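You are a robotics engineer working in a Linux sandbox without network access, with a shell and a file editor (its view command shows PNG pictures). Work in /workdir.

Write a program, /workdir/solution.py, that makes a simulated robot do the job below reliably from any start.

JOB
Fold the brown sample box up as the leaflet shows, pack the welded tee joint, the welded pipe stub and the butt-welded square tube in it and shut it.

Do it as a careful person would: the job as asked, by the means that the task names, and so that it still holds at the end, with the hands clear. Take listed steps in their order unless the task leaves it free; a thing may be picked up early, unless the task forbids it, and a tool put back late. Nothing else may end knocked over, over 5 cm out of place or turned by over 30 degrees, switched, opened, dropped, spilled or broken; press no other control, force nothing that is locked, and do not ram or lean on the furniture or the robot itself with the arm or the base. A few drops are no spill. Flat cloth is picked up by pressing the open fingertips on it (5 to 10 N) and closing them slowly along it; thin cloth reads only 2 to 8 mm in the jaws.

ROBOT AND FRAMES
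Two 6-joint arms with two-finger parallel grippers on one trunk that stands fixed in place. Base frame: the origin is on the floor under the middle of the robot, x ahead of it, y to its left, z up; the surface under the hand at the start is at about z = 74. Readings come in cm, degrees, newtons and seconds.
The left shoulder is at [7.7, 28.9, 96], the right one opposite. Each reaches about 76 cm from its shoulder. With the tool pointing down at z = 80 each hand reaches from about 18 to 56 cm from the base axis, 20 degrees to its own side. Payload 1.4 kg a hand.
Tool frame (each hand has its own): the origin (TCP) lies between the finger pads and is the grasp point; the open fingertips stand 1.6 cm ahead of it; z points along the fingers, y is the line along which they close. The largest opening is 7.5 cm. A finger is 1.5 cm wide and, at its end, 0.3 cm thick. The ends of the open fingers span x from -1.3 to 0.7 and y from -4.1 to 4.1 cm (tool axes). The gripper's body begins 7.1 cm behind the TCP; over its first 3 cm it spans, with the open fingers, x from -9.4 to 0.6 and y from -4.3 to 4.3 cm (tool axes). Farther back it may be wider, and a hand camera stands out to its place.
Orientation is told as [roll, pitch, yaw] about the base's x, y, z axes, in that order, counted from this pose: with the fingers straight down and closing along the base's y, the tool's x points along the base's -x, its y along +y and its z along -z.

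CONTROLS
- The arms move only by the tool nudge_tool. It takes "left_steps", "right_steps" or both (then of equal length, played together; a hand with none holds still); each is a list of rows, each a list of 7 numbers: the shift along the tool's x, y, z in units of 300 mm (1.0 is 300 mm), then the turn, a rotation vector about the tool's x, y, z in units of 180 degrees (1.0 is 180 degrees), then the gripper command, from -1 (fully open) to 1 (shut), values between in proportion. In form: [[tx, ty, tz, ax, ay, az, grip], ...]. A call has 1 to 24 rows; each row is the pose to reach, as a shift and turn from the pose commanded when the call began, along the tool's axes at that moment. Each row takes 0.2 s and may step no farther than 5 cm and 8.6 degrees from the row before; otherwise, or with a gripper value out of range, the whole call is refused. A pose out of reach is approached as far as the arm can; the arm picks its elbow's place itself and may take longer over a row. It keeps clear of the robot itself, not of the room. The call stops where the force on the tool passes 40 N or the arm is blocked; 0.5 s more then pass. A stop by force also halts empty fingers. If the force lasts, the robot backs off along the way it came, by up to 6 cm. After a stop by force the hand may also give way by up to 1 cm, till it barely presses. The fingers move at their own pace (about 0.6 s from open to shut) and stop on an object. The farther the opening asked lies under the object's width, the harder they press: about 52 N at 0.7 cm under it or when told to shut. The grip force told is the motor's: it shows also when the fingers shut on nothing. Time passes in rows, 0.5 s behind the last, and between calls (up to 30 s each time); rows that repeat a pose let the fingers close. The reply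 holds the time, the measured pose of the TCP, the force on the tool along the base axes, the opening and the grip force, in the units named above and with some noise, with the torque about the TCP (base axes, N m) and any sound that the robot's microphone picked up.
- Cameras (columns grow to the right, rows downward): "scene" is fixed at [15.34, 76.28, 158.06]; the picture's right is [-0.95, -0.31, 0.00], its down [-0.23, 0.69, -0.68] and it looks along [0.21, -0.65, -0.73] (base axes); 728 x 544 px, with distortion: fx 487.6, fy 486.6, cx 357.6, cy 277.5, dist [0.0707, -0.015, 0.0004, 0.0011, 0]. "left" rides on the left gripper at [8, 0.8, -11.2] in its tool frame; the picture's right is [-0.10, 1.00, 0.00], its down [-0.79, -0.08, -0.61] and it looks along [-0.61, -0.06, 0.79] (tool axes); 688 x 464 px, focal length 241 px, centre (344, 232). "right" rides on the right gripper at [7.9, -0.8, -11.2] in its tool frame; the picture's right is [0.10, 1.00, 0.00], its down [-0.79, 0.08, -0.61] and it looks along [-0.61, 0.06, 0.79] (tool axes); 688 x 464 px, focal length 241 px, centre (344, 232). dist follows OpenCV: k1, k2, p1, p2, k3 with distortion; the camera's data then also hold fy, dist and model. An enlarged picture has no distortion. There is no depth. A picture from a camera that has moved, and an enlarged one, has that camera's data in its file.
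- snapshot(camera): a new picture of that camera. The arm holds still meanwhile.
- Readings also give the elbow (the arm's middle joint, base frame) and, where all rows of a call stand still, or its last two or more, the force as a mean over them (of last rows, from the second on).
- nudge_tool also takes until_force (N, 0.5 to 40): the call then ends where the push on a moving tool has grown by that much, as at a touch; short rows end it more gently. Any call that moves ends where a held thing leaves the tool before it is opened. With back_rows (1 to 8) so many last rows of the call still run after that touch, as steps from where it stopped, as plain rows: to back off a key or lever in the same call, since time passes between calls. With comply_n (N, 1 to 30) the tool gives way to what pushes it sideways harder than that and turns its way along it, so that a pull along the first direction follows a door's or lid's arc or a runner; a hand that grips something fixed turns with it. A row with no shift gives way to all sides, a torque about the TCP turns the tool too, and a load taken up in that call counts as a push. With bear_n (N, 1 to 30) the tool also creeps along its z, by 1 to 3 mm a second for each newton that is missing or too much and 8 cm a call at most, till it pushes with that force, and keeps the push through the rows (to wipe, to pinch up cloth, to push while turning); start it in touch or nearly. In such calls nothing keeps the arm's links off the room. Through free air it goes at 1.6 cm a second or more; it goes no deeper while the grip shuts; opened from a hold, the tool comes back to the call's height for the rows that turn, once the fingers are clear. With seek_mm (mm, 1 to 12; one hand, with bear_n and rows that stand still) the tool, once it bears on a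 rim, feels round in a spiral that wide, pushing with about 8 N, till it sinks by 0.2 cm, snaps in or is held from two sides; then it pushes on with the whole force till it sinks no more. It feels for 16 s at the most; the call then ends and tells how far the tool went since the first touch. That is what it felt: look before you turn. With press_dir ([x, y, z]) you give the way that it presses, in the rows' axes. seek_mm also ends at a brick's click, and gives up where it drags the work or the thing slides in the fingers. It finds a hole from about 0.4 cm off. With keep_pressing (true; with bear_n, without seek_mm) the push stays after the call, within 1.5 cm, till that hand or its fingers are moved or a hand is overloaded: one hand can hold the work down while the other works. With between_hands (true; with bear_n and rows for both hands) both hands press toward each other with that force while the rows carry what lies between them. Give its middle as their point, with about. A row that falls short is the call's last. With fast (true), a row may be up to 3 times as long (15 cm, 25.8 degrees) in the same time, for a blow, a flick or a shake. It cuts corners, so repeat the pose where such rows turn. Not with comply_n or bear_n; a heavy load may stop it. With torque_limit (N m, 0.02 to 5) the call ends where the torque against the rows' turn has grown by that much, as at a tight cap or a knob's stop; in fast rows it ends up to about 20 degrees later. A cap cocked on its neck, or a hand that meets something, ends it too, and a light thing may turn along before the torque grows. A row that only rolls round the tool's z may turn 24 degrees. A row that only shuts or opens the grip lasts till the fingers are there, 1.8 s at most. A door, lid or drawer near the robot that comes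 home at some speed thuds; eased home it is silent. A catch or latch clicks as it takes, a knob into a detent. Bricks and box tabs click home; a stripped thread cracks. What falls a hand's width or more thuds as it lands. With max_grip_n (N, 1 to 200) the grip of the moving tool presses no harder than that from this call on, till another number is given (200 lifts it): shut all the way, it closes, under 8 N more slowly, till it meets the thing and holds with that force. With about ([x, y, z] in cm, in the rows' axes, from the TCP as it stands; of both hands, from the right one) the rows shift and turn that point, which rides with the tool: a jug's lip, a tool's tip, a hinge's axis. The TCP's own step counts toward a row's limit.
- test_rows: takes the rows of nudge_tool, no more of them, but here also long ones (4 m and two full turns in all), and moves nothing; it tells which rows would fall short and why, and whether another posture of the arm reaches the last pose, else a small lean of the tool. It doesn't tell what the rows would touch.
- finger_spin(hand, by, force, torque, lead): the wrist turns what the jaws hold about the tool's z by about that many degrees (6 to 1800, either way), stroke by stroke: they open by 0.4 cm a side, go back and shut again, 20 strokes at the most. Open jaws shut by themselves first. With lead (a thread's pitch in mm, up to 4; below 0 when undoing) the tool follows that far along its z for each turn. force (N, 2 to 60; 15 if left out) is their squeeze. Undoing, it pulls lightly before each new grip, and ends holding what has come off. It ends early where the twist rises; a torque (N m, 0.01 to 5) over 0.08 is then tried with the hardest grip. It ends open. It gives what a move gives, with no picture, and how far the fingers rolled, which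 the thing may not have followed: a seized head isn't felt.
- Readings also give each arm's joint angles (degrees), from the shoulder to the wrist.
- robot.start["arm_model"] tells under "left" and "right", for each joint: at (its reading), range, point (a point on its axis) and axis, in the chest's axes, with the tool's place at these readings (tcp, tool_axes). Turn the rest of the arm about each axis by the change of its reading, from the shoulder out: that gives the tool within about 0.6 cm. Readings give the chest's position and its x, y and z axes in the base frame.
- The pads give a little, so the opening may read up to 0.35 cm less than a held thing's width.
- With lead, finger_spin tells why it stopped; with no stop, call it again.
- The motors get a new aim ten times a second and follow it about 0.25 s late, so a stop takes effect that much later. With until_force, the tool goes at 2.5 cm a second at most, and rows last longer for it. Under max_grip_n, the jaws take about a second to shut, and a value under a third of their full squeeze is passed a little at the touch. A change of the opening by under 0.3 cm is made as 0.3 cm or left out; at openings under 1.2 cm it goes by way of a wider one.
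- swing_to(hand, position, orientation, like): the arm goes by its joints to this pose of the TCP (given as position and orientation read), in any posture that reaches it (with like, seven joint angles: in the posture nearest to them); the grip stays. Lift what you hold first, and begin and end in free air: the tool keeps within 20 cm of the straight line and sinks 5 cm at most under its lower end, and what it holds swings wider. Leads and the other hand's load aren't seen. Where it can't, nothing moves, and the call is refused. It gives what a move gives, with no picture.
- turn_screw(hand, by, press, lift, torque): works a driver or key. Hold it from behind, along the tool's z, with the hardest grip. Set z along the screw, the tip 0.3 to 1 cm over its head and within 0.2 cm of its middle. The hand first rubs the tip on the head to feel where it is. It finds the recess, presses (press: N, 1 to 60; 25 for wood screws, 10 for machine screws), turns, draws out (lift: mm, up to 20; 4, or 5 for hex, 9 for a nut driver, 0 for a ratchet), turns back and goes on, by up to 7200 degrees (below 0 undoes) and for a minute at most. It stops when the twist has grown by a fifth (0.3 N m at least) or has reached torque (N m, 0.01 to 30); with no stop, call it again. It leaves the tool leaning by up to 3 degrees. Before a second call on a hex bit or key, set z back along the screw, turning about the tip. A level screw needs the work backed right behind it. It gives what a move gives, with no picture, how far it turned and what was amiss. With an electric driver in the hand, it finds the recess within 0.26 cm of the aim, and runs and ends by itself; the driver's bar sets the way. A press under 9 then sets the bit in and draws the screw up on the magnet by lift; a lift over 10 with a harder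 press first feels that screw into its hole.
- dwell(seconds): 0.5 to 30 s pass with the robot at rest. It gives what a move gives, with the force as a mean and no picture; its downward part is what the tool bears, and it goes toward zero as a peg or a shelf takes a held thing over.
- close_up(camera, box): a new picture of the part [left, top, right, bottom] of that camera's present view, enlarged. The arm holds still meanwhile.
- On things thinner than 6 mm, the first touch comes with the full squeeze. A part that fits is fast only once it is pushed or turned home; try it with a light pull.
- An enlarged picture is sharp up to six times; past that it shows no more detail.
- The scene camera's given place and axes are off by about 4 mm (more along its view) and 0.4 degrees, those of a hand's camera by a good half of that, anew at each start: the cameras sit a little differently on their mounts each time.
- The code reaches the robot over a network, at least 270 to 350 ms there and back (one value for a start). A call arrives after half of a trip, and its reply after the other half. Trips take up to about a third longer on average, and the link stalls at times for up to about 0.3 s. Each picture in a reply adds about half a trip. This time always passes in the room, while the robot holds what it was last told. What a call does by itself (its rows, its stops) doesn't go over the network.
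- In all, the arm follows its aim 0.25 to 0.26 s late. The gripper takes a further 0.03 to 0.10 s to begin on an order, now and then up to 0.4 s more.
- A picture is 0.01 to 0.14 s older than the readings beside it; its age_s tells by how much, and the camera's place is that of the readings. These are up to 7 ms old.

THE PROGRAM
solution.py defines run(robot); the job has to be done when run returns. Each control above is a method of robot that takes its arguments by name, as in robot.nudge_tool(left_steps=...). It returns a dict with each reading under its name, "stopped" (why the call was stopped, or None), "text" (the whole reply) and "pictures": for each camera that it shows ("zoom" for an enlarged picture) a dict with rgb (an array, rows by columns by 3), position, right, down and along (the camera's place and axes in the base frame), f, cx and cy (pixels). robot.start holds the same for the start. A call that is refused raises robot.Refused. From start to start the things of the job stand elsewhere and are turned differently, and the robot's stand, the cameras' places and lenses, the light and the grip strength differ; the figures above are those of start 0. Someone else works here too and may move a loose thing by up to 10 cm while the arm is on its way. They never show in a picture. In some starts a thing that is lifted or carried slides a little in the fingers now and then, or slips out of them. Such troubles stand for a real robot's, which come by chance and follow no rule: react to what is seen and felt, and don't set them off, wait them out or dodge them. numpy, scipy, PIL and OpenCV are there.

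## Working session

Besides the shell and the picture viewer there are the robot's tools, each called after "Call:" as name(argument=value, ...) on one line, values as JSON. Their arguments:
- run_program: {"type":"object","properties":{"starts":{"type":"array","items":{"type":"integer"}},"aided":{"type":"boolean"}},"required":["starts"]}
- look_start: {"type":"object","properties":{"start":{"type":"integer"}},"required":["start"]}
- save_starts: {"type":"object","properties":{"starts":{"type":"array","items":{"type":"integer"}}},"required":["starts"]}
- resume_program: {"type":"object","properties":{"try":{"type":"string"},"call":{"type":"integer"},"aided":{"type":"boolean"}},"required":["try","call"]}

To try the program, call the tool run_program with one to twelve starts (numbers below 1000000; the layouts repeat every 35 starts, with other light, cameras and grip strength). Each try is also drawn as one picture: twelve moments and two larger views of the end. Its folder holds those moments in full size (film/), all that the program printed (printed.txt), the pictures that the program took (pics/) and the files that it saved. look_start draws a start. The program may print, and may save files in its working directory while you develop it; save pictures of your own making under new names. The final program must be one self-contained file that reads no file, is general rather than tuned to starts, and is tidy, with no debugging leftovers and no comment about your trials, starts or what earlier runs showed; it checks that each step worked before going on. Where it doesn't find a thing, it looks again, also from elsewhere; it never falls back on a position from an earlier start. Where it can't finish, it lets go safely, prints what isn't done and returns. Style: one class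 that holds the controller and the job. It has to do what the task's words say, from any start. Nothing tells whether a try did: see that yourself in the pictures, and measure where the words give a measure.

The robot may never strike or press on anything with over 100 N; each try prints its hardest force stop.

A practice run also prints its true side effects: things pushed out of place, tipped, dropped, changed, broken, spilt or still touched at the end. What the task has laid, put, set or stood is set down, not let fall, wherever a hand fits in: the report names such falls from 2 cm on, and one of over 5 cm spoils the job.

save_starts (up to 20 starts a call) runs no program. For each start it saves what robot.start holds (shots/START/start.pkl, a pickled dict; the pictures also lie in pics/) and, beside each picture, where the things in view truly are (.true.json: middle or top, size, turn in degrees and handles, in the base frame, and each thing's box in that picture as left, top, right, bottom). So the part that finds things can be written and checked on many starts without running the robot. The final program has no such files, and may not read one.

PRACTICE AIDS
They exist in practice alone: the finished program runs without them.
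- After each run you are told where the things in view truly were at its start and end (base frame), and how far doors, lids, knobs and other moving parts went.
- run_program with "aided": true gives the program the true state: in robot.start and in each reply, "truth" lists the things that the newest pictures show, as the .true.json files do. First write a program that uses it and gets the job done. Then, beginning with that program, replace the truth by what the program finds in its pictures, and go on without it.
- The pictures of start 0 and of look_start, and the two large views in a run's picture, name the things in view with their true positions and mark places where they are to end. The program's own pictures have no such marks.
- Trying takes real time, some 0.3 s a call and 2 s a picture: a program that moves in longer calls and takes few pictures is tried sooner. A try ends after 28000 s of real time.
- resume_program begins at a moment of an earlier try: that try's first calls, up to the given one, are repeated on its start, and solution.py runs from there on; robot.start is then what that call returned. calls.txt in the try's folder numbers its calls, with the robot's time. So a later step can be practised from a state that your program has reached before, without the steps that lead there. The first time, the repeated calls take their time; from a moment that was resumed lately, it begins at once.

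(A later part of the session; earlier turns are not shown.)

```bash
cd /workdir && cat src/f_plan.py src/g_steps.py
```

```text
    # ------------------------------------------------------------------ choosing how and where

    def displaced(self, places, points, axes=None):
        """Points (and tool axes) that ride with the box, if it stood at each of `places`."""
        x, y, yaw = self.state[BOX]
        turns = Rotation.from_euler('z', places[:, 2:] - yaw, degrees=True).as_matrix()
        points = (points - vec(x, y, 0)) @ np.swapaxes(turns, 1, 2) + places[:, None] * [1, 1, 0]
        return points if axes is None else (points, turns[:, None] @ axes)

    def free_places(self):
        """Places (x, y, yaw) to which the box can be slid without meeting anything."""
        here = self.state[BOX]
        places = np.stack(np.meshgrid(np.arange(30, 51, 1.5), np.arange(-2, 29, 3),
                                      np.arange(-28, 36, 7)), -1).reshape(-1, 3)
        places[:, 2] = here[2] + wrap(places[:, 2] - here[2], 180)
        rim = self.rim()

        def room(places):
            points = self.displaced(places, rim)
            return np.array([self.clearance(points).min(1), points[..., 0].mean(1) - self.bench_edge - 4])

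        needed = np.minimum(room(here[None]) - .2, 1.5)
        free = [(room(here + (places - here) * t) >= needed).all(0) for t in (.25, .5, .75, 1)]
        return places[np.all(free, 0)]

    def rate(self, option, places):
        """Score of a way of doing a step, for each place of the box."""
        points, axes = (np.array(part) for part in zip(*option.poses))
        ease = self.ease(option.hand, *self.displaced(places, points, axes)).min(1)
        return np.interp(ease, [-200, 8, 16], [-200, 8, 9]) - option.cost

    def bodies(self, option, place):
        """The arm's balls at the poses of each stage in which the two hands work side by side."""
        def body(point, axes):
            point, axes = self.displaced(place[None], point[None], axes[None])
            return self.body(option.hand, *self.aim(option.hand, point[0, 0], axes[0, 0], PAD), 3)

        return [np.vstack([body(*pose) for pose in stage]) for stage in option.stages]

    def best(self, places, costs, role, helper=None):
        """The best (score, place, way, way of the other hand); the two arms have to keep apart."""
        ways, aids = list(role()), list(helper()) if helper else []
        scores = np.array([self.rate(way, places) for way in ways])
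        aid_scores = np.array([self.rate(aid, places) for aid in aids] or [np.full(len(places), 9)])
        bounds = np.minimum(scores, aid_scores.max(0)) - costs
        order = np.dstack(np.unravel_index(np.argsort(-bounds, axis=None), bounds.shape))[0]
        i, k = order[0]
        best = (bounds[i, k] - 100 * bool(aids), places[k], ways[i],
                aids[aid_scores[:, k].argmax()] if aids else None)
        for i, k in order[:120 if aids else 0]:
            if bounds[i, k] <= best[0] or scores[i, k] < 0:
                break
            working = self.bodies(ways[i], places[k])
            for j in np.argsort(-aid_scores[:, k]):
                score = min(scores[i, k], aid_scores[j, k])
                if score - costs[k] <= best[0] or score < 0:
                    break
                gap = min(map(self.gap, working, self.bodies(aids[j], places[k])))
                score = min(score, 2.5 * gap) - costs[k]
                if score > best[0]:
                    best = (score, places[k], ways[i], aids[j])
        return best

    def choose(self, role, helper=None):
        """The best of the ways that `role` and `helper` list; the box is slid to where they go well."""
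        for _ in range(3):
            here = self.state[BOX]
            places = np.vstack([here, self.free_places()])
            effort = np.linalg.norm((places - here) * [1, 1, .3], axis=1)
            score, place, *_ = self.best(places, 3 * (effort > 0) + .15 * effort, role, helper)
            self.note('choose', None, score, place)
            if np.array_equal(place, here):
                break
            self.slide_box(place)
        score, _, way, aid = self.best(self.state[BOX][None], [0], role, helper)
        self.note('chose', None, way.hand, str(way.tag), str(aid and aid.tag), score)
        if score + way.cost < -1:
            raise Trouble('the box cannot be brought within reach')
        for hand in HANDS if helper else [OTHER[way.hand]]:
            self.park(hand)
        return (way, aid) if helper else way

    def ways_to_slide(self):
        """Pinches on a raised side; as long as both lie flat, fingertips pressed on the base."""
        sides = [(name, su) for name, su in (('left side', -1), ('right side', 1)) if self.angle(name) > 45]
        grips = [(self.grip(name, (su * 13.3, v), (su, 0), camera, lean), {name: 88}, abs(lean) / 20 + abs(v) / 10)
                 for (name, su), v, camera, lean in product(sides, (-3, 0, 3), (-1, 1), (-20, 0, 20))]
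        grips = grips or [((0, vec(u, v, CARD / 2), tool_axes(-Z, rot(Z, spin) @ X)), {}, abs(u) / 10)
                          for u, v, spin in product((-5, 0, 5), (0, 5), range(0, 360, 45))]
        for hand, (grip, angles, cost) in product(HANDS, grips):
            point, R = self.gripped(grip, self.bent(angles))
            yield SimpleNamespace(hand=hand, grip=grip, angles=angles, cost=cost, poses=[(point, R), (point + 6 * Z, R)])

    def slide_box(self, goal):
        """Slide the box to the place `goal`, or as far towards it as one grip goes."""
        here, ways = self.state[BOX], list(self.ways_to_slide())
        for share in (1, .6, .3):
            places = here + np.linspace(0, share, 12)[:, None] * (goal - here)
            way = max(ways, key=lambda way: self.rate(way, places).min())
            if self.rate(way, places).min() > 1:
                break
        hand = way.hand
        self.park(OTHER[hand])
        if way.angles:
            self.pinch(hand, way.grip, way.angles)
        else:
            self.hold_down(hand, way.grip[1], way.poses[0][1], 9, OPEN)
        states = np.tile(self.bent(way.angles), (len(places), 1))
        states[:, BOX] = np.linspace(self.state[BOX], places[-1], len(places))
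        self.carry(hand, way.grip, states, push=0 if way.angles else 9)
        self.let_go(hand, 4.5 if way.angles else OPEN, 6)
        self.state[BOX] = places[-1]
        self.moved(1.2)
        self.look(hand)
        self.note('slid')

    # ------------------------------------------------------------------ sides, ears, wings and flap

    def ways_to_lift(self, name, tops):
        """Hands and places for lifting a flap by its edge and turning it to one of `tops`."""
        for hand, offset, camera, top in product(HANDS, FLAPS[name][1], (-1, 1), tops):
            flap = self.flap(name, offset, camera)
            poses = [(flap.hinge + out * flap.out + up * Z, flap.axes(angle)) for out, up, angle in
                     ((2.5, 0, 86), (2.5, 8, 90), (2, 2, 124), (-2, 0, 86), (-2, 8, 90))]
            poses.append((flap.hinge + (flap.length - 1.5) * flap.way(top), flap.axes(top)))
            yield SimpleNamespace(hand=hand, name=name, place=(name, offset, camera), top=top, poses=poses,
                                  cost=abs(offset) / 10 + (max(tops) - top) / 15, tag=(name, offset, camera, top))

    def loosen(self, hand, place, slope, inset, roll):
        """Work at a crease until its flap's edge stands at `slope`."""
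        name, flap = place[0], self.flap(*place)
        self.approach(hand, self.aim(hand, flap.hinge + 2 * flap.out + 7 * Z, flap.axes(90)), OPEN)
        for _ in range(4):
            if self.slope(place) >= slope:
                return
            self.break_crease(hand, self.flap(*place), self.slope(place), inset, roll)
            self.moved(.6, {name: (self.angle(name) + slope, 2 + slope / 2)})
            self.look(hand)
            self.note('broken')
        if self.slope(place) < .7 * slope:
            raise Trouble(f'the {name} does not lift')

    def fold_flap(self, names, upright, tops, wait):
        """Fold the handiest of these flaps so far over, and for so long, that it springs back to upright."""
        way = self.choose(lambda: (way for name in names if self.angle(name) < upright - 4
                                   for way in self.ways_to_lift(name, tops)))
        hand, name, place, lap = way.hand, way.name, way.place, 1.7
        if self.angle(name) > 48:
            self.pinch(hand, self.edge_grip(place, lap), {name: 87})
        else:
            self.loosen(hand, place, 11.5, 1.2, 34)
            lap = self.grab(hand, self.flap(*place), self.slope(place))
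            if not self.holds_card(hand):
                raise Trouble(f'the {name} was missed')
        top = way.top if lap < 3 else min(way.top, 125)
        self.swing(hand, self.flap(*place), lap, steps(87, top, 8))
        self.call('dwell', seconds=wait if way.top == max(tops) else 1); self.note('top', hand)
        self.swing(hand, self.flap(*place), lap, steps(top, 85, 8))
        self.let_go(hand, 6, 5)
        self.moved(1, {name: (.6 * top - 5, 25)})
        self.look(hand); self.note('swung')
        for _ in range(2 if way.top < max(tops) else 0):
            if 48 < self.angle(name) < upright:
                self.press_over(hand, self.flap(*place), self.angle(name), wait)
                self.moved(.7, {name: (upright, 15)})
                self.look(hand); self.note('pressed')

    def fold_ear(self, names, top, wait):
        """Pinch the handiest of these ears from above, and twist it in."""
        def ways():
            for name, hand, camera, stand in product(names, HANDS, (-1, 1), (80, 87)):
                side, crease, _, _ = PANELS[name]
                su, sv = np.sign(crease)
                grip = self.grip(name, (su * 13.6, sv * 12.3), (su, 0), camera)
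                poses = [self.gripped(grip, self.bent({side: stand, name: a})) for a in (self.angle(name), 80, 120, top)]
                yield SimpleNamespace(hand=hand, name=name, grip=grip, angles={side: stand}, cost=(87 - stand) / 10,
                                      poses=poses + [(p + 6 * Z, R) for p, R in poses[:3:2]], tag=(name, camera, stand))

        def twist(start, end, push):
            self.carry(hand, way.grip, [self.bent({**way.angles, name: a}) for a in steps(start, end, 10)], push)

        way = self.choose(ways)
        hand, name = way.hand, way.name
        self.pinch(hand, way.grip, way.angles)
        twist(self.angle(name), top, 5)
        self.call('dwell', seconds=wait); self.note('top', hand)
        twist(top, 95, 3)
        self.let_go(hand, 2.5, 4)
        self.moved(.6, {name: (85, 25), PANELS[name][0]: (self.angle(PANELS[name][0]), 3)})
        self.look(hand); self.note('ear')

    # ------------------------------------------------------------------ the rolled front

    def front_hand(self):
        return 'right' if cos(self.state[BOX[2]]) > 0 else 'left'

    def curl(self):
        return self.angle('wall top') + self.angle('inner wall')

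    def front_edge(self, flap, wall, curl):
        """The outer corner of the front's edge, at these angles of the wall and of what is above it."""
        return flap.hinge + 5.31 * flap.way(wall) + 5.8 * flap.way(wall + curl) + CARD / 2 * flap.way(wall + curl - 90)

    def lift_path(self, place, wall0, curl0):
        """Rows (place, tool axes, point of the tool, opening, push) that lift the front by its edge."""
        flap, path = self.flap('front wall', *place), []
        for wall, curl, lap, tool, width, inward, up in through(
                (wall0, curl0, 1.2, 86, 6, 6, -1), (wall0 + 10, curl0 + 12, 1.2, 68, 6, 6, 1),
                (45, curl0 + 12, 1.5, 68, 5, 4, 0), (88, curl0 + 12, 1.8, 87, 4, 4, 0), size=5):
            tip = self.front_edge(flap, wall, curl) - lap * flap.way(tool)
            tip[2] = max(tip[2], TABLE)
            path.append((tip, flap.axes(tool), flap.pad(width), width, up * Z - inward * flap.out))
        return path

    def roll_path(self, place, rows):
        """Rows (place, tool axes, point of the tool, opening, push) for the finger that rolls the front in."""
        flap = self.flap('front wall', *place)
        return [(flap.hinge - inside * flap.out + height * Z, flap.axes(tool), flap.pad(-width), width,
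                 -inward * flap.out - down * Z) for inside, height, tool, width, inward, down in rows]

    def commands(self, hand, path):
        return [(*self.aim(hand, p, R, at, push), width) for p, R, at, width, push in path]

    @staticmethod
    def poses(path):
        return [(p + R @ (PAD - at), R) for p, R, at, _, _ in path]

    def choose_for_front(self):
        """One hand lifts and rolls the front; the other holds the base, and later presses the wall top."""
        def ways():
            for place in product((-4, -2, 0, 2, 4, 6), (-1, 1)):
                lift = self.poses(self.lift_path(place, 0, 4)[::4]) * (self.angle('front wall') < 30)
                roll = self.poses(self.roll_path(place, [(-7, 7, 70, 3, 0, 0), *ROLL[::3]]))
                yield SimpleNamespace(hand=self.front_hand(), place=place, cost=abs(place[0]) / 10, tag=place,
                                      poses=lift + roll + [(p + 6 * Z, R) for p, R in (lift[:1] + roll[::4])],
                                      stages=[lift[-1:] + roll[1:], roll[-1:]])

        def aids():
            base = self.frames()[0][0]
            for u, spin, aside, lean in product((-8.5, 8.5), (0, 180, 270), (-15, 0, 15), (20, 30)):
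                R = tool_axes(base @ vec(sin(aside) / cos(aside), -sin(lean) / cos(lean), -1), base @ rot(Z, spin) @ X)
                hold, top = (np.sign(u) * 3, 2.5, CARD / 2), (u, -8.25, 5.7)
                poses = [(self.on('base', *spot), R) for spot in (hold, top, (*hold[:2], 8), (*top[:2], 8))]
                yield SimpleNamespace(hand=OTHER[self.front_hand()], hold=hold, top=top, R=R, poses=poses,
                                      stages=[poses[:1], poses[1::2]], cost=abs(aside) / 15, tag=(u, spin, aside, lean))

        return self.choose(ways, aids)

    def fold_front(self):
        """Raise the front wall, roll its top and the inner wall over, and click the tabs home."""
        if self.angle('front wall') < 30 and self.slope(('wall top', 0, 1)) < 2.5:
            way = self.choose(lambda: self.ways_to_lift('wall top', (90,)))
            self.loosen(way.hand, way.place, 2.5, 1.1, 28)
        way, aid = self.choose_for_front()
        self.hold_down(aid.hand, aid.hold, aid.R, 20); self.note('held', aid.hand); self.mark('held')
        if self.angle('front wall') < 30:
            self.raise_front(way.hand, way.place)
        self.mark('raised')
        self.roll_front(way.hand, way.place)
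        self.mark('rolled')
        self.latch_front(way.hand, way.place, aid)

    def raise_front(self, hand, place):
        p, R, at, width, _ = self.lift_path(place, self.angle('front wall'), self.curl())[0]
        self.approach(hand, self.aim(hand, p + 6 * Z, R, at), width)
        path = self.lift_path(place, self.angle('front wall'), self.curl())
        p, R, at, width, _ = path[0]
        start = p + .8 * self.flap('front wall', *place).out
        near = self.aim(hand, start + 1.3 * Z, R, at)
        self.move({hand: [near]}, step=1.5, hold=1)
        self.settle(hand, near)
        self.touch_down(hand, start, R, at, 2)
        commands = self.commands(hand, path)
        self.move({hand: commands[:1]}, step=.7, hold=2)
        for part in np.array_split(np.arange(1, len(path)), 4):
            self.move({hand: [commands[i] for i in part]}); self.note('lift', hand)
        self.move({hand: [self.aim(hand, p, R, at) for p, R, at, _, _ in path[:-12:-2]]})
        self.lift_off(hand, 5)
        self.moved(.7, {'front wall': (40, 20), 'wall top': (self.angle('wall top') + 5, 5)})
        self.look(hand); self.note('raised')
        if self.angle('front wall') < 30:
            raise Trouble('the front wall did not come up')

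    def creep(self, hand, path, limit=(2.5, 2.5, 3.5)):
        """Follow a path row by row, making up for what the soft joints give."""
        lead = np.zeros(3)
        for p, R, at, width, push in path:
            for _ in range(3):
                self.move({hand: [(*self.aim(hand, p + lead, R, at, push), width)]}, step=1, turn=4, hold=1)
                miss = self.point(hand, at) - p
                lead = np.clip(lead - .7 * miss, np.negative(limit), limit)
                self.note('r', hand, lead)
                if np.linalg.norm(miss) < .7:
                    break

    def roll_front(self, hand, place):
        flap, wall, curl = self.flap('front wall', *place), self.angle('front wall'), self.curl()
        lap = np.interp(wall + curl, [80, 110], [1.7, 2.2])
        tip = self.front_edge(flap, wall, curl) - lap * flap.way(max(wall + curl, 86)) - flap.hinge
        inside, height = -tip @ flap.out, tip[2]
        rows = [(inside - 2.2, height, 72, 3, 0, 0), (inside - .4, height, 72, 3, 0, 0)]
        rows += [(-2.5, 8.9, 72, 4, 1, 0)] * bool(curl < 30) + [row for row in ROLL if row[1] < 5.6 + 4.3 * cos(curl + 5)]
        path = self.roll_path(place, rows)
        self.travel(hand, self.commands(hand, path)[0][:2], 3)
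        self.tips = True
        self.creep(hand, path[1:])

    def latch_front(self, hand, place, aid):
        """Squeeze the rolled wall again and again until its tabs click, with a finger on top if need be."""
        flap = self.flap('front wall', *place)

        def squeeze(*widths):
            for w in widths:
                foot = flap.hinge + (.15 + (w - 1) * .3) * flap.out + 1.5 * Z
                self.move({hand: [(*self.aim(hand, foot, flap.axes(93), flap.pad(w), -2 * Z), w)]}, hold=3, max_grip_n=200)
                self.note(f'w {w}', hand, str(self.clicks))
                if self.clicks >= 2:
                    break

        squeeze(1, 2.4, .6, 2.8, .6)
```

```bash
cd /workdir && cat src/h_lid.py src/i_pack.py; cat dev/harness.py dev/build.py dev/dry.py; cat solution.py
```

```text
    # ------------------------------------------------------------------ the lid

    def ways_to_steady(self, spots, leans):
        """Ways for the front hand to bear on the box at (u, v, height), leaning away from the lid."""
        base = self.frames()[0][0]
        for spot, camera, aside, lean in product(spots, (-1, 1), (-25, 0, 25), leans):
            R = tool_axes(base @ vec(sin(aside) / cos(aside), sin(lean) / cos(lean), -1), camera * base @ X)
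            p = self.on('base', *spot)
            yield SimpleNamespace(hand=self.front_hand(), spot=spot, R=R, poses=[(p, R), (p + 7 * Z, R)],
                                  cost=abs(aside) / 20, tag=(spot, camera, aside, lean))

    def raise_back(self):
        """Pinch a wing and swing the back wall upright, while the other hand holds the base."""
        def states(wing, walls):
            return [self.bent({'back wall': wall, 'lid': 0, wing: 88}) for wall in walls]

        def ways():
            for (wing, su), (camera, lean) in product((('left lid wing', -1), ('right lid wing', 1)),
                                                      ((1, 25), (1, 40), (-1, -20))):
                grip = self.grip(wing, (su * 12.3, 21), (su, 0), -su * camera, lean)
                poses = [self.gripped(grip, state) for state in states(wing, (0, 45, 85))]
                yield SimpleNamespace(hand=OTHER[self.front_hand()], wing=wing, grip=grip, tag=(wing, camera, lean),
                                      poses=poses + [(p - 6 * R[:, 2], R) for p, R in poses[:2]], cost=0)

        way, aid = self.choose(ways, lambda: self.ways_to_steady([(u, 4, CARD / 2) for u in (-4, 4)], (15, 28)))
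        hand = way.hand
        self.hold_down(aid.hand, self.on('base', *aid.spot), aid.R, 18); self.note('held', aid.hand)
        self.pinch(hand, way.grip, {way.wing: 88})
        for a, b in ((0, 20), (20, 40), (40, 60), (60, 85)):
            self.carry(hand, way.grip, states(way.wing, steps(a, b, 5)), 0); self.note('up', hand)
        self.call('dwell', seconds=5)
        self.carry(hand, way.grip, states(way.wing, steps(85, 48, 5)), 0); self.note('back', hand)
        self.let_go(hand, 5, 5)
        self.moved(.5, {'back wall': (45, 15), 'lid': (3, 8)})
        self.lift_off(aid.hand, 7)
        self.park(aid.hand)
        self.look(hand); self.note('raised')

    def lid_path(self, offset, camera, rows):
        """Rows (place, tool axes, point of the tool, opening, push) for a hand astride the lid's end."""
        crease, path = self.flap('back wall', offset, camera), []
        for wall, lid, below, away, tool, width, push in through(*rows, size=5):
            corner = crease.hinge + 5.31 * crease.way(wall) + 16.32 * crease.way(wall + lid)
            down = -crease.way(max(wall + lid, tool))
            normal = crease.way(max(wall + lid, tool) - 90)
            path.append((corner + below * down + (CARD / 2 + away) * normal, crease.axes(tool),
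                         crease.pad(width), width, -push * normal))
        return path

    def ways_to_stop(self):
        """Ways for the front hand to stand on the bench before the box, so that it cannot slide."""
        base = self.frames()[0][0]
        for u, aside in product((-2, 0, 2), (0,)):
            R = tool_axes(base @ vec(0, sin(33), -cos(33)), -base @ Y)
            p = self.on('base', u, -10.7, -CARD / 2)
            yield SimpleNamespace(hand=self.front_hand(), u=u, R=R, poses=[(p, R), (p + 8 * Z, R)], cost=abs(u) / 4, tag=u)

    def shut_lid(self):
        """Swing the lid over with one finger behind it; the other finger tucks its flap in."""
        wall, lid = self.angle('back wall'), self.angle('lid')
        over = [(wall, lid, -4, 1.5, 90, OPEN, 0), (wall, lid, 2.5, 1.5, 90, OPEN, 0), (wall, lid, 2.5, 0, 90, OPEN, 0),
                (90, max(lid, 0), 3.5, 0, 90, OPEN, 1.5), (90, max(lid, 30), 4, 0, 90, OPEN, 3)]
        tuck = [over[-1], (90, 55, 4, 0, 100, OPEN, 1.5), (90, 64, 4, 0, 112, OPEN, 1.5), (90, 66, 4, 0, 114, 4.3, 2.5),
                (90, 82, 4, 0, 122, 4.3, 2.5)]
        home = [tuck[-1], (90, 82, 4, 0, 95, 4.8, 2.5), (90, 84, 4, 0, 85, OPEN, 3), (90, 90, 4, 0, 80, OPEN, 10)]

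        def poses(place, rows):
            return [(p + R @ (PAD - at), R) for p, R, at, _, _ in self.lid_path(*place, rows)[::-3]]

        def ways():
            for place in product((-3, 0, 3), (-1, 1)):
                yield SimpleNamespace(hand=OTHER[self.front_hand()], place=place, cost=abs(place[0]) / 6, tag=place,
                                      poses=poses(place, over + tuck + home), shared=poses(place, over))

        way, aid = self.choose(ways, self.ways_to_stop)
        hand = way.hand
        self.travel(aid.hand, self.aim(aid.hand, aid.poses[1][0], aid.R, PAD), OPEN)
        self.look(aid.hand)
        spot = self.on('base', aid.u, -10.7, -CARD / 2)
        self.move({aid.hand: [self.aim(aid.hand, spot + 1.5 * Z, aid.R, PAD)]}, step=1.5, hold=1)
        self.touch_down(aid.hand, spot, aid.R, PAD, 10); self.note('held', aid.hand)
        self.travel(hand, self.commands(hand, self.lid_path(*way.place, over))[0][:2], OPEN)
        self.look(hand); self.tips = True
        for rows, n in ((over, 5), (tuck, 6), (home, 4)):
            path = self.commands(hand, self.lid_path(*way.place, rows))
            for part in np.array_split(np.arange(len(path)), n):
                self.move({hand: [path[i] for i in part]}, step=1.5); self.note('shut', hand)
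                if rows is not over: self.snapshot(aid.hand)
            if rows is over:
                self.lift_off(aid.hand, 1)
                p, R = self.tool(aid.hand)
                self.move({aid.hand: [self.aim(aid.hand, p - 12 * self.frames()[0][0] @ Y + 3 * Z, R, 0 * TIP)]})
                self.moved(1, {'back wall': (88, 3), 'lid': (30, 10)})
                self.look(aid.hand); self.note('looked'); self.mark('over')
        self.lift_off(hand, 6); self.note('off')
        self.call('dwell', seconds=20); self.snapshot(aid.hand); self.close_up(self.corners()); self.note('end')

    # ------------------------------------------------------------------ the samples

    def ways_to_take(self, part, hands, leans):
        """Grips across a sample; the tool may lean along it and across it."""
        turns = range(0, 360, 30) if part.kind == 'pipe stub' else (0, 180)
        for hand, turn, (along, across) in product(hands, turns, leans):
            heading = rot(Z, part.yaw + turn) @ X
            R = rot(heading, across) @ tool_axes(-Z * cos(along) - heading * sin(along), heading)
            p = vec(*part.centre, TABLE + 1.1)
            yield SimpleNamespace(hand=hand, turn=turn, lean=(along, across), R=R, poses=[(p, R), (p + 8 * Z, R)],
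                                  cost=np.hypot(along, across) / 10, tag=(turn, along, across))

    def ways_to_pack(self, part, u):
        """Ways to take a sample and lay it lengthwise in the lane at u."""
        base, here = self.frames()[0][0], self.state[BOX][None]
        for hand, (camera, along) in product(HANDS, ((-1, 0), (1, 0), (-1, 12), (-1, 24))):
            score, _, take, _ = self.best(here, [0], lambda: self.ways_to_take(part, [hand], [(along, 0)]))
            heading = camera * base @ Y
            R, p = tool_axes(-Z * cos(along) - heading * sin(along), heading), self.on('base', u, -2, 1.25)
            yield SimpleNamespace(hand=hand, take=take, R=R, poses=[(p, R), (p + 8 * Z, R)], cost=9 - score, tag=(u, camera, along))

    def pack(self, part, u):
        put = self.choose(lambda: self.ways_to_pack(part, u))
        take = put.take
        hand, (p, R) = take.hand, take.poses[0]
        self.travel(hand, self.aim(hand, p + 7 * Z, R, PAD), OPEN)
        self.snapshot(hand)
        near = self.aim(hand, p + 2.5 * Z, R, PAD)
        self.move({hand: [near]}, hold=1)
        self.settle(hand, near)
        self.move({hand: [self.aim(hand, p, R, PAD)]}, step=1, hold=1)
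        self.set_jaws(hand, 0, max_grip_n=200); self.note('taken', hand, self.point(hand, PAD) - p)
        p, R = put.poses[0]
        self.travel(hand, self.aim(hand, p + 7.5 * Z, R, PAD))
        self.look(hand)
        p = self.on('base', u, -2, 1.25)
        near = self.aim(hand, p + 1.5 * Z, R, PAD)
        self.move({hand: [near]}, step=1.5, hold=1)
        self.settle(hand, near)
        self.touch_down(hand, p, R, PAD, 3); self.note('put', hand, self.point(hand, PAD) - p)
        self.let_go(hand, self.width(hand) + 1.5, 8)
        self.parts = [other for other in self.parts if other is not part]

import sys,pickle,os,time,json; sys.path.insert(0,'/workdir/dev')
import runpy; runpy.run_path('/workdir/dev/build.py')
from job import *
import job
np.set_printoptions(precision=2,suppress=True,linewidth=200)
SHORT={n:''.join(w[0] for w in n.split()).upper() for n in NAMES}
VERBOSE,FIX=False,True
DRY=bool(os.environ.get('DRY'))
class Dev(BoxPacker):
    def __init__(s,robot,resume=None):
        s.n=0; s.T={}; s.k=0; s.log=[]
        if resume:
            run,name=resume
            if isinstance(name,int):
                V,d=pickle.load(open(f'/workdir/runs/{run}/view_{name:03d}.pkl','rb')); s.__dict__.update(d); s.edges=s.edge_samples(); s.reply=s.reply|{'pictures':{}}
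                s.scene={**pickle.load(open(f"/workdir/shots/{int(run.split('start')[1])%35}/start.pkl",'rb'))['pictures']['scene'],'name':'scene'} if 'scene' not in d else d['scene']
                BoxPacker.track(s,[s.view(v['name'],v) for v in V])
            else: s.__dict__.update(pickle.load(open(f'/workdir/runs/{run}/mark_{name}.pkl','rb')))
            s.robot=robot; s.log=[]; s.clicks=getattr(s,'clicks',0); s.edges=s.edge_samples()
            if DRY: robot.resume(s)
        else: super().__init__(robot)
        s.take(robot.start)
    def take(s,r):
        for t in r.get('truth') or []: s.T[t['name'].replace('brown sample box ','')]=t
    def mark(s,name):
        print('MARK',name,'call',s.n,'t',s.reply['t'])
        pickle.dump({k:v for k,v in s.__dict__.items() if k not in('robot','log')}|{'reply':s.reply|{'pictures':{}}},open(f'mark_{name}.pkl','wb'))
    def call(s,name,**k):
        s.n+=1; r=super().call(name,**k); s.take(r)
        if r.get('stopped'): print('STOPPED',s.n,r['stopped'][:70])
        for l in r.get('text','').split('\n'):
            if l and not l.startswith(('t:','left_','right_','chest','left joints','right joints','taken','stop')) and 'its own' not in l: print('NOTE',s.n,l[:200])
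        return r
    def move(s,ways,step=3.,turn=7.,hold=0,**k):
        P={h:s.rows(h,w,step,turn) for h,w in ways.items()}; n=max(map(len,P.values()))
        cur={h:(P[h]+P[h][-1:]*n)[:n] if h in P else [(*s.command[h],s.jaws[h])]*n for h in HANDS}
        B={h:[s.body(h,*x) for x in cur[h][::2]+cur[h][-1:]] for h in HANDS}
        g=min(s.gap(a,b) for a,b in zip(*B.values())); m=min(s.freedom(h,p,R) for h in P for p,R,_ in P[h])
        pl=min((np.linalg.norm(np.maximum(0,np.maximum(vec(-15,-43,86)-b[:-9,:3],b[:-9,:3]-vec(15,43,92))),axis=1)-b[:-9,3]).min() for h in P for b in B[h])
        if g<.5 or m<1 or pl<1: print(f'WARN call {s.n+1} gap {g:.1f} joint {m:.0f} plat {pl:.1f}')
        return super().move(ways,step,turn,hold,**k)
    def aim(s,hand,point,R,at=TIP,push=None): return super().aim(hand,point,R,at,None if DRY else push)
    def truth(s):
        b=s.T.get('brown sample box')
        if not b: return ''
        return ' '.join(f"{SHORT[n]}={s.T[n]['now']:.0f}" for n in NAMES[1:] if n in s.T and abs(s.T[n]['now'])>=1.5 and (s.show is None or SHORT[n] in s.show))+f" |{b['centre'][0]},{b['centre'][1]},{b['yaw']:.0f}"+(f" tilt {b['tilt']} z{b['centre'][2]}" if b['tilt'] else '')
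    def est(s): return ' '.join(f"{SHORT[n]}={s.angle(n):.0f}" for n in NAMES[1:] if abs(s.angle(n))>=1.5)+' |%.1f,%.1f,%.1f'%tuple(s.state[BOX])
    def note(s,tag,hand=None,*more):
        if DRY and not tag.startswith('cho'): return
        o=f"w{s.width(hand):.2f} g{s.reply[hand+'_gripper_force']:.0f} F{np.round(s.reply[hand+'_force']).astype(int)}" if hand else ''
        if hand and s.tips:
            p,R=s.tool(hand); B,t=(x[0] for x in s.frames())
            o+=' tips '+' '.join(str(np.round((p+R@(PAD+Y*k*s.width(hand)/2)-t)@B+[0,0,.15],1)) for k in(-1,1))+' z'+str(np.round(R[:,2]@B,2))
        print(f'[{s.n}] {tag}',o,*[np.round(m,2) if not isinstance(m,str) else m for m in more],*(() if tag.startswith('cho') else ('T:',s.truth())))
    def overlay(s,view,tag=''):
        cam=s.camera(view); im=view['rgb'].copy(); e,px,_,_,on=s.visible_edges(cam,s.frames(),s.edges)
        for p,o in zip(px,on): cv2.circle(im,(int(p[0]),int(p[1])),1,(255,0,0) if o else (0,255,0),-1)
        cv2.putText(im,tag,(4,18),0,.6,(255,255,0),2); return im[...,::-1]
    def errors(s):
        b=s.T.get('brown sample box')
        if not b or not hasattr(s,'gauge'): return np.zeros(3),{}
        d=s.state[BOX]-s.gauge-np.r_[b['centre'][:2],b['yaw']]; d[2]=wrap(d[2])
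        return d,{n:s.angle(n)-s.T[n]['now'] for n in NAMES[1:] if n in s.T}
    def track(s,views):
        if DRY: return [100]*len(views)
        pickle.dump(([{k:x for k,x in v.items() if k not in('light','tone')} for v in views],{k:v for k,v in s.__dict__.items() if k not in('robot','log','scene')}|{'scene':s.scene|{'rgb':np.zeros(s.scene['rgb'].shape[:2]+(0,))},'reply':s.reply|{'pictures':0}}),open(f'view_{s.n:03d}.pkl','wb'))
        t=time.process_time(); m=super().track(views); t=time.process_time()-t; d,e=s.errors()
        cv2.imwrite(f'ov_{s.n:03d}.png',np.hstack([cv2.resize(i,(i.shape[1]*464//i.shape[0],464)) for i in (s.overlay(v,f'{s.n}') for v in views)]))
        bad=abs(d[:2]).max()>.9 or abs(d[2])>2.5 or any(abs(x)>9 for x in e.values())
        if bad or VERBOSE: print(f'[{s.n}] look {list(map(int,m))}',np.round(d,1),*[f'{SHORT[n]}{x:+.0f}' for n,x in e.items() if abs(x)>2.5],'BAD'*int(bad))
        if bad and FIX: s.cheat()
        return m
    def peek(s,hand):
        if s.peeking and not DRY: s.call('snapshot',camera=hand)
    peeking=False; show=None; tips=False
    def cheat(s,box=True,spread=2.):
        "take angles (and a rough box pose) from the truth"
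        if DRY: return
        for n in NAMES[1:]:
            if n in s.T: s.expect(CREASE[n],spread if abs(s.T[n]['now'])>1 else .3,s.T[n]['now'])
        b=s.T['brown sample box']
        if box: s.expect(BOX,[.4,.4,1],np.r_[b['centre'][:2],b['yaw']]+s.gauge)
    def begin(s):
        V=[s.view(c,s.robot.start['pictures'][c]) for c in ('scene','left','right')]
        for v in V[1:]: s.find_fingertips(v)
        s.find_blank(V); b=s.T['brown sample box']; s.gauge=(s.state[BOX]-np.r_[b['centre'][:2],b['yaw']])*[1,1,0]
class Mock:
    class Refused(Exception): pass
    def __init__(s,n):
        s.start=pickle.load(open(f'/workdir/shots/{n%35}/start.pkl','rb')); T={}
        for c in ['scene','left','right']:
            for t in json.load(open(f'/workdir/shots/{n%35}/pics/000_{c}.true.json'))['things']: T[t['name']]=t
        s.start['truth']=list(T.values()); s.r=dict(s.start); s.r['text']=''
        s.c={h:(np.array(s.start[h+'_position']),Rotation.from_euler('xyz',s.start[h+'_orientation'],degrees=True).as_matrix()@DOWN) for h in HANDS}
    def resume(s,b):
        s.c=dict(b.command); s.start=dict(s.start,truth=[]); s.r={**b.reply,'truth':[],'text':'','stopped':None,'pictures':s.r['pictures']}
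    def nudge_tool(s,**k):
        for h in HANDS:
            if h+'_steps' in k:
                r=np.array(k[h+'_steps'][-1]); p,R=s.c[h]; s.c[h]=(p+R@r[:3]*30,R@rot(r[3:6]*180)); s.r[h+'_gripper_width']=max(.25,3.75*(1-r[6]))
                s.r[h+'_position']=list(s.c[h][0]); s.r[h+'_orientation']=list(Rotation.from_matrix(s.c[h][1]@DOWN).as_euler('xyz',degrees=True))
        return dict(s.r)
    def snapshot(s,camera): return dict(s.r)
    def close_up(s,camera,box): return {**s.r,'pictures':{**s.r['pictures'],'zoom':s.r['pictures'][camera]}}
    def dwell(s,seconds): return dict(s.r)
"""concatenate src/*.py -> dev/job.py"""
import glob
open('/workdir/dev/job.py','w').write(''.join(open(f).read() for f in sorted(glob.glob('/workdir/src/*.py'))))
import os,sys,runpy; os.environ['DRY']='1'; sys.path.insert(0,'/workdir/dev')
import harness
os.makedirs('/tmp/dry',exist_ok=True); os.chdir('/tmp/dry')
runpy.run_path('/workdir/solution.py')['run'](harness.Mock(int(sys.argv[1])))
import sys; sys.path.insert(0,'/workdir/dev')
from harness import *
def run(robot):
    b=Dev(robot,('081_start27','packed')); b.show=('BW','L','LF','LLW','RLW')
    b.shut_lid()
    b.mark('shut')
```

```bash
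cd /workdir && ls runs | tail -5; ls runs/082_start27 runs/082_start27/film; tail -40 runs/082_start27/printed.txt | cut -c1-220; grep -n "thumb\|def run" -r runs/071_start27/*.py | head; ls runs/071_start27 | head -30
```

```text
078_start27
079_start27
080_start27
081_start27
082_start27
runs/082_start27:
calls.txt
film
film.png
mark_over.pkl
mark_shut.pkl
ov_478.png
ov_485.png
ov_490.png
ov_496.png
ov_505.png
pics
printed.txt
solution.py
view_478.pkl
view_485.pkl
view_490.pkl
view_496.pkl
view_505.pkl

runs/082_start27/film:
00_955s.png
01_955s.png
02_1006s.png
03_1006s.png
04_1060s.png
05_1060s.png
06_1116s.png
07_1116s.png
08_1175s.png
09_1175s.png
10_1208s.png
11_1208s.png
[473] choose  4.85 [ 33.  16. -14.]
[480] pinched w0.21 g52 F[-2  2  0] T: BW=34 L=-2 LF=70 LLW=88 RLW=83 |31.5,9.7,-7
[485] choose  8.75 [ 33.2   15.41 -13.49]
[485] chose  left (0, -1) 0 8.75
[493] held w7.45 g0 F[ 2  0 10] T: BW=34 L=-2 LF=70 LLW=88 RLW=83 |33.9,15.0,-14
[497] shut w7.50 g0 F[1 1 0] tips [-0.1 18.5 10.6] [-0.1 26.  10.6] z[-0. -0. -1.] T: BW=37 LF=70 LLW=88 RLW=83 |33.9,15.0,-14
[498] shut w7.50 g0 F[ 1  1 -1] tips [-0.2 11.6 16. ] [-0.1 19.1 16. ] z[-0. -0. -1.] T: BW=59 L=3 LF=70 LLW=88 RLW=83 |33.9,14.9,-14
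[499] shut w7.50 g0 F[-1  1  0] tips [-0.2  2.8 18.2] [-0.2 10.3 18.1] z[-0.01 -0.02 -1.  ] T: BW=80 L=6 LF=70 LLW=88 RLW=83 |33.9,14.9,-14
[500] shut w7.50 g0 F[-1  2  0] tips [-0.2 -2.1 18.1] [-0.2  5.4 17.9] z[ 0.   -0.02 -1.  ] T: BW=90 L=10 LF=70 LLW=88 RLW=83 |33.7,14.2,-14
[501] shut w7.50 g0 F[-4  4  1] tips [-0.2 -5.6 16.6] [-0.2  1.9 16.4] z[-0.   -0.03 -1.  ] T: BW=91 L=28 LF=70 LLW=88 RLW=83 |33.7,14.2,-14
[505] looked  T: BW=90 L=28 LF=70 LLW=88 RLW=83 |33.7,14.2,-14
MARK over call 505 t 1159.2
[506] shut w7.50 g0 F[4 0 0] tips [-0.2 -7.6 14.1] [-0.2 -0.1 14.6] z[ 0.    0.06 -1.  ] T: BW=91 L=42 LF=70 LLW=88 RLW=85 |33.7,13.7,-14
[508] shut w7.50 g0 F[1 0 1] tips [-0.1 -8.9 11.6] [-0.1 -1.5 12.8] z[-0.    0.16 -0.99] T: BW=91 L=53 LF=70 LLW=88 RLW=87 |33.7,13.7,-14
[510] shut w7.50 g0 F[-4  4  2] tips [-0.2 -9.4  8.3] [-0.2 -2.4 11. ] z[-0.    0.37 -0.93] T: BW=91 L=63 LF=70 LLW=88 RLW=87 |33.7,13.7,-14
[512] shut w4.41 g20 F[-1  2 10] tips [-0.7 -3.4 11.4] [-0.6  0.3 13.8] z[ 0.01  0.54 -0.84] T: BW=81 L=54 LF=119 LLW=88 RLW=86 |33.3,13.7,-16
STOPPED 514 stopped in row 2 (left hand): the held thing left the tool; the comman
[515] shut w4.18 g2 F[-6  8  3] tips [-0.3 -7.   6.8] [-0.3 -3.3  8.7] z[-0.01  0.46 -0.89] T: BW=90 L=74 LF=128 LLW=88 RLW=88 |33.4,13.3,-15
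[517] shut w4.20 g3 F[-6  6  2] tips [-0.3 -7.2  4.9] [-0.3 -3.6  7. ] z[-0.02  0.52 -0.85] T: BW=90 L=83 LF=127 LLW=88 RLW=88 |33.4,13.3,-15
[519] shut w4.62 g6 F[ 3 -4  3] tips [-0.2 -7.9  5.6] [-0.2 -3.5  7.1] z[ 0.    0.33 -0.94] T: BW=90 L=83 LF=117 LLW=88 RLW=88 |33.4,13.3,-15
[521] shut w4.86 g1 F[-3  2  2] tips [-0.1 -8.5  6.7] [-0.1 -3.7  7.2] z[-0.    0.09 -1.  ] T: BW=89 L=84 LF=95 LLW=88 RLW=88 |33.3,13.3,-15
[523] shut w7.49 g0 F[ 4 -2  1] tips [ -0.2 -11.3   6.9] [-0.2 -3.8  6.2] z[-0.01 -0.09 -1.  ] T: BW=90 L=88 LF=92 LLW=88 RLW=88 |33.3,13.3,-15
[525] shut w7.47 g0 F[ 4 -2 10] tips [ -0.1 -11.1   6.5] [-0.2 -3.7  5.3] z[-0.   -0.16 -0.99] T: BW=90 L=92 LF=88 LLW=88 RLW=88 |33.3,13.3,-15
[527] off  T: BW=90 L=92 LF=88 LLW=88 RLW=88 |33.3,13.3,-15
[530] end  T: BW=90 L=92 LF=88 LLW=88 RLW=88 |33.3,13.3,-15
MARK shut call 530 t 1207.0
3:def run(robot):
calls.txt
film
film.png
ov_230.png
ov_231.png
pics
printed.txt
solution.py
view_230.pkl
view_231.pkl
```

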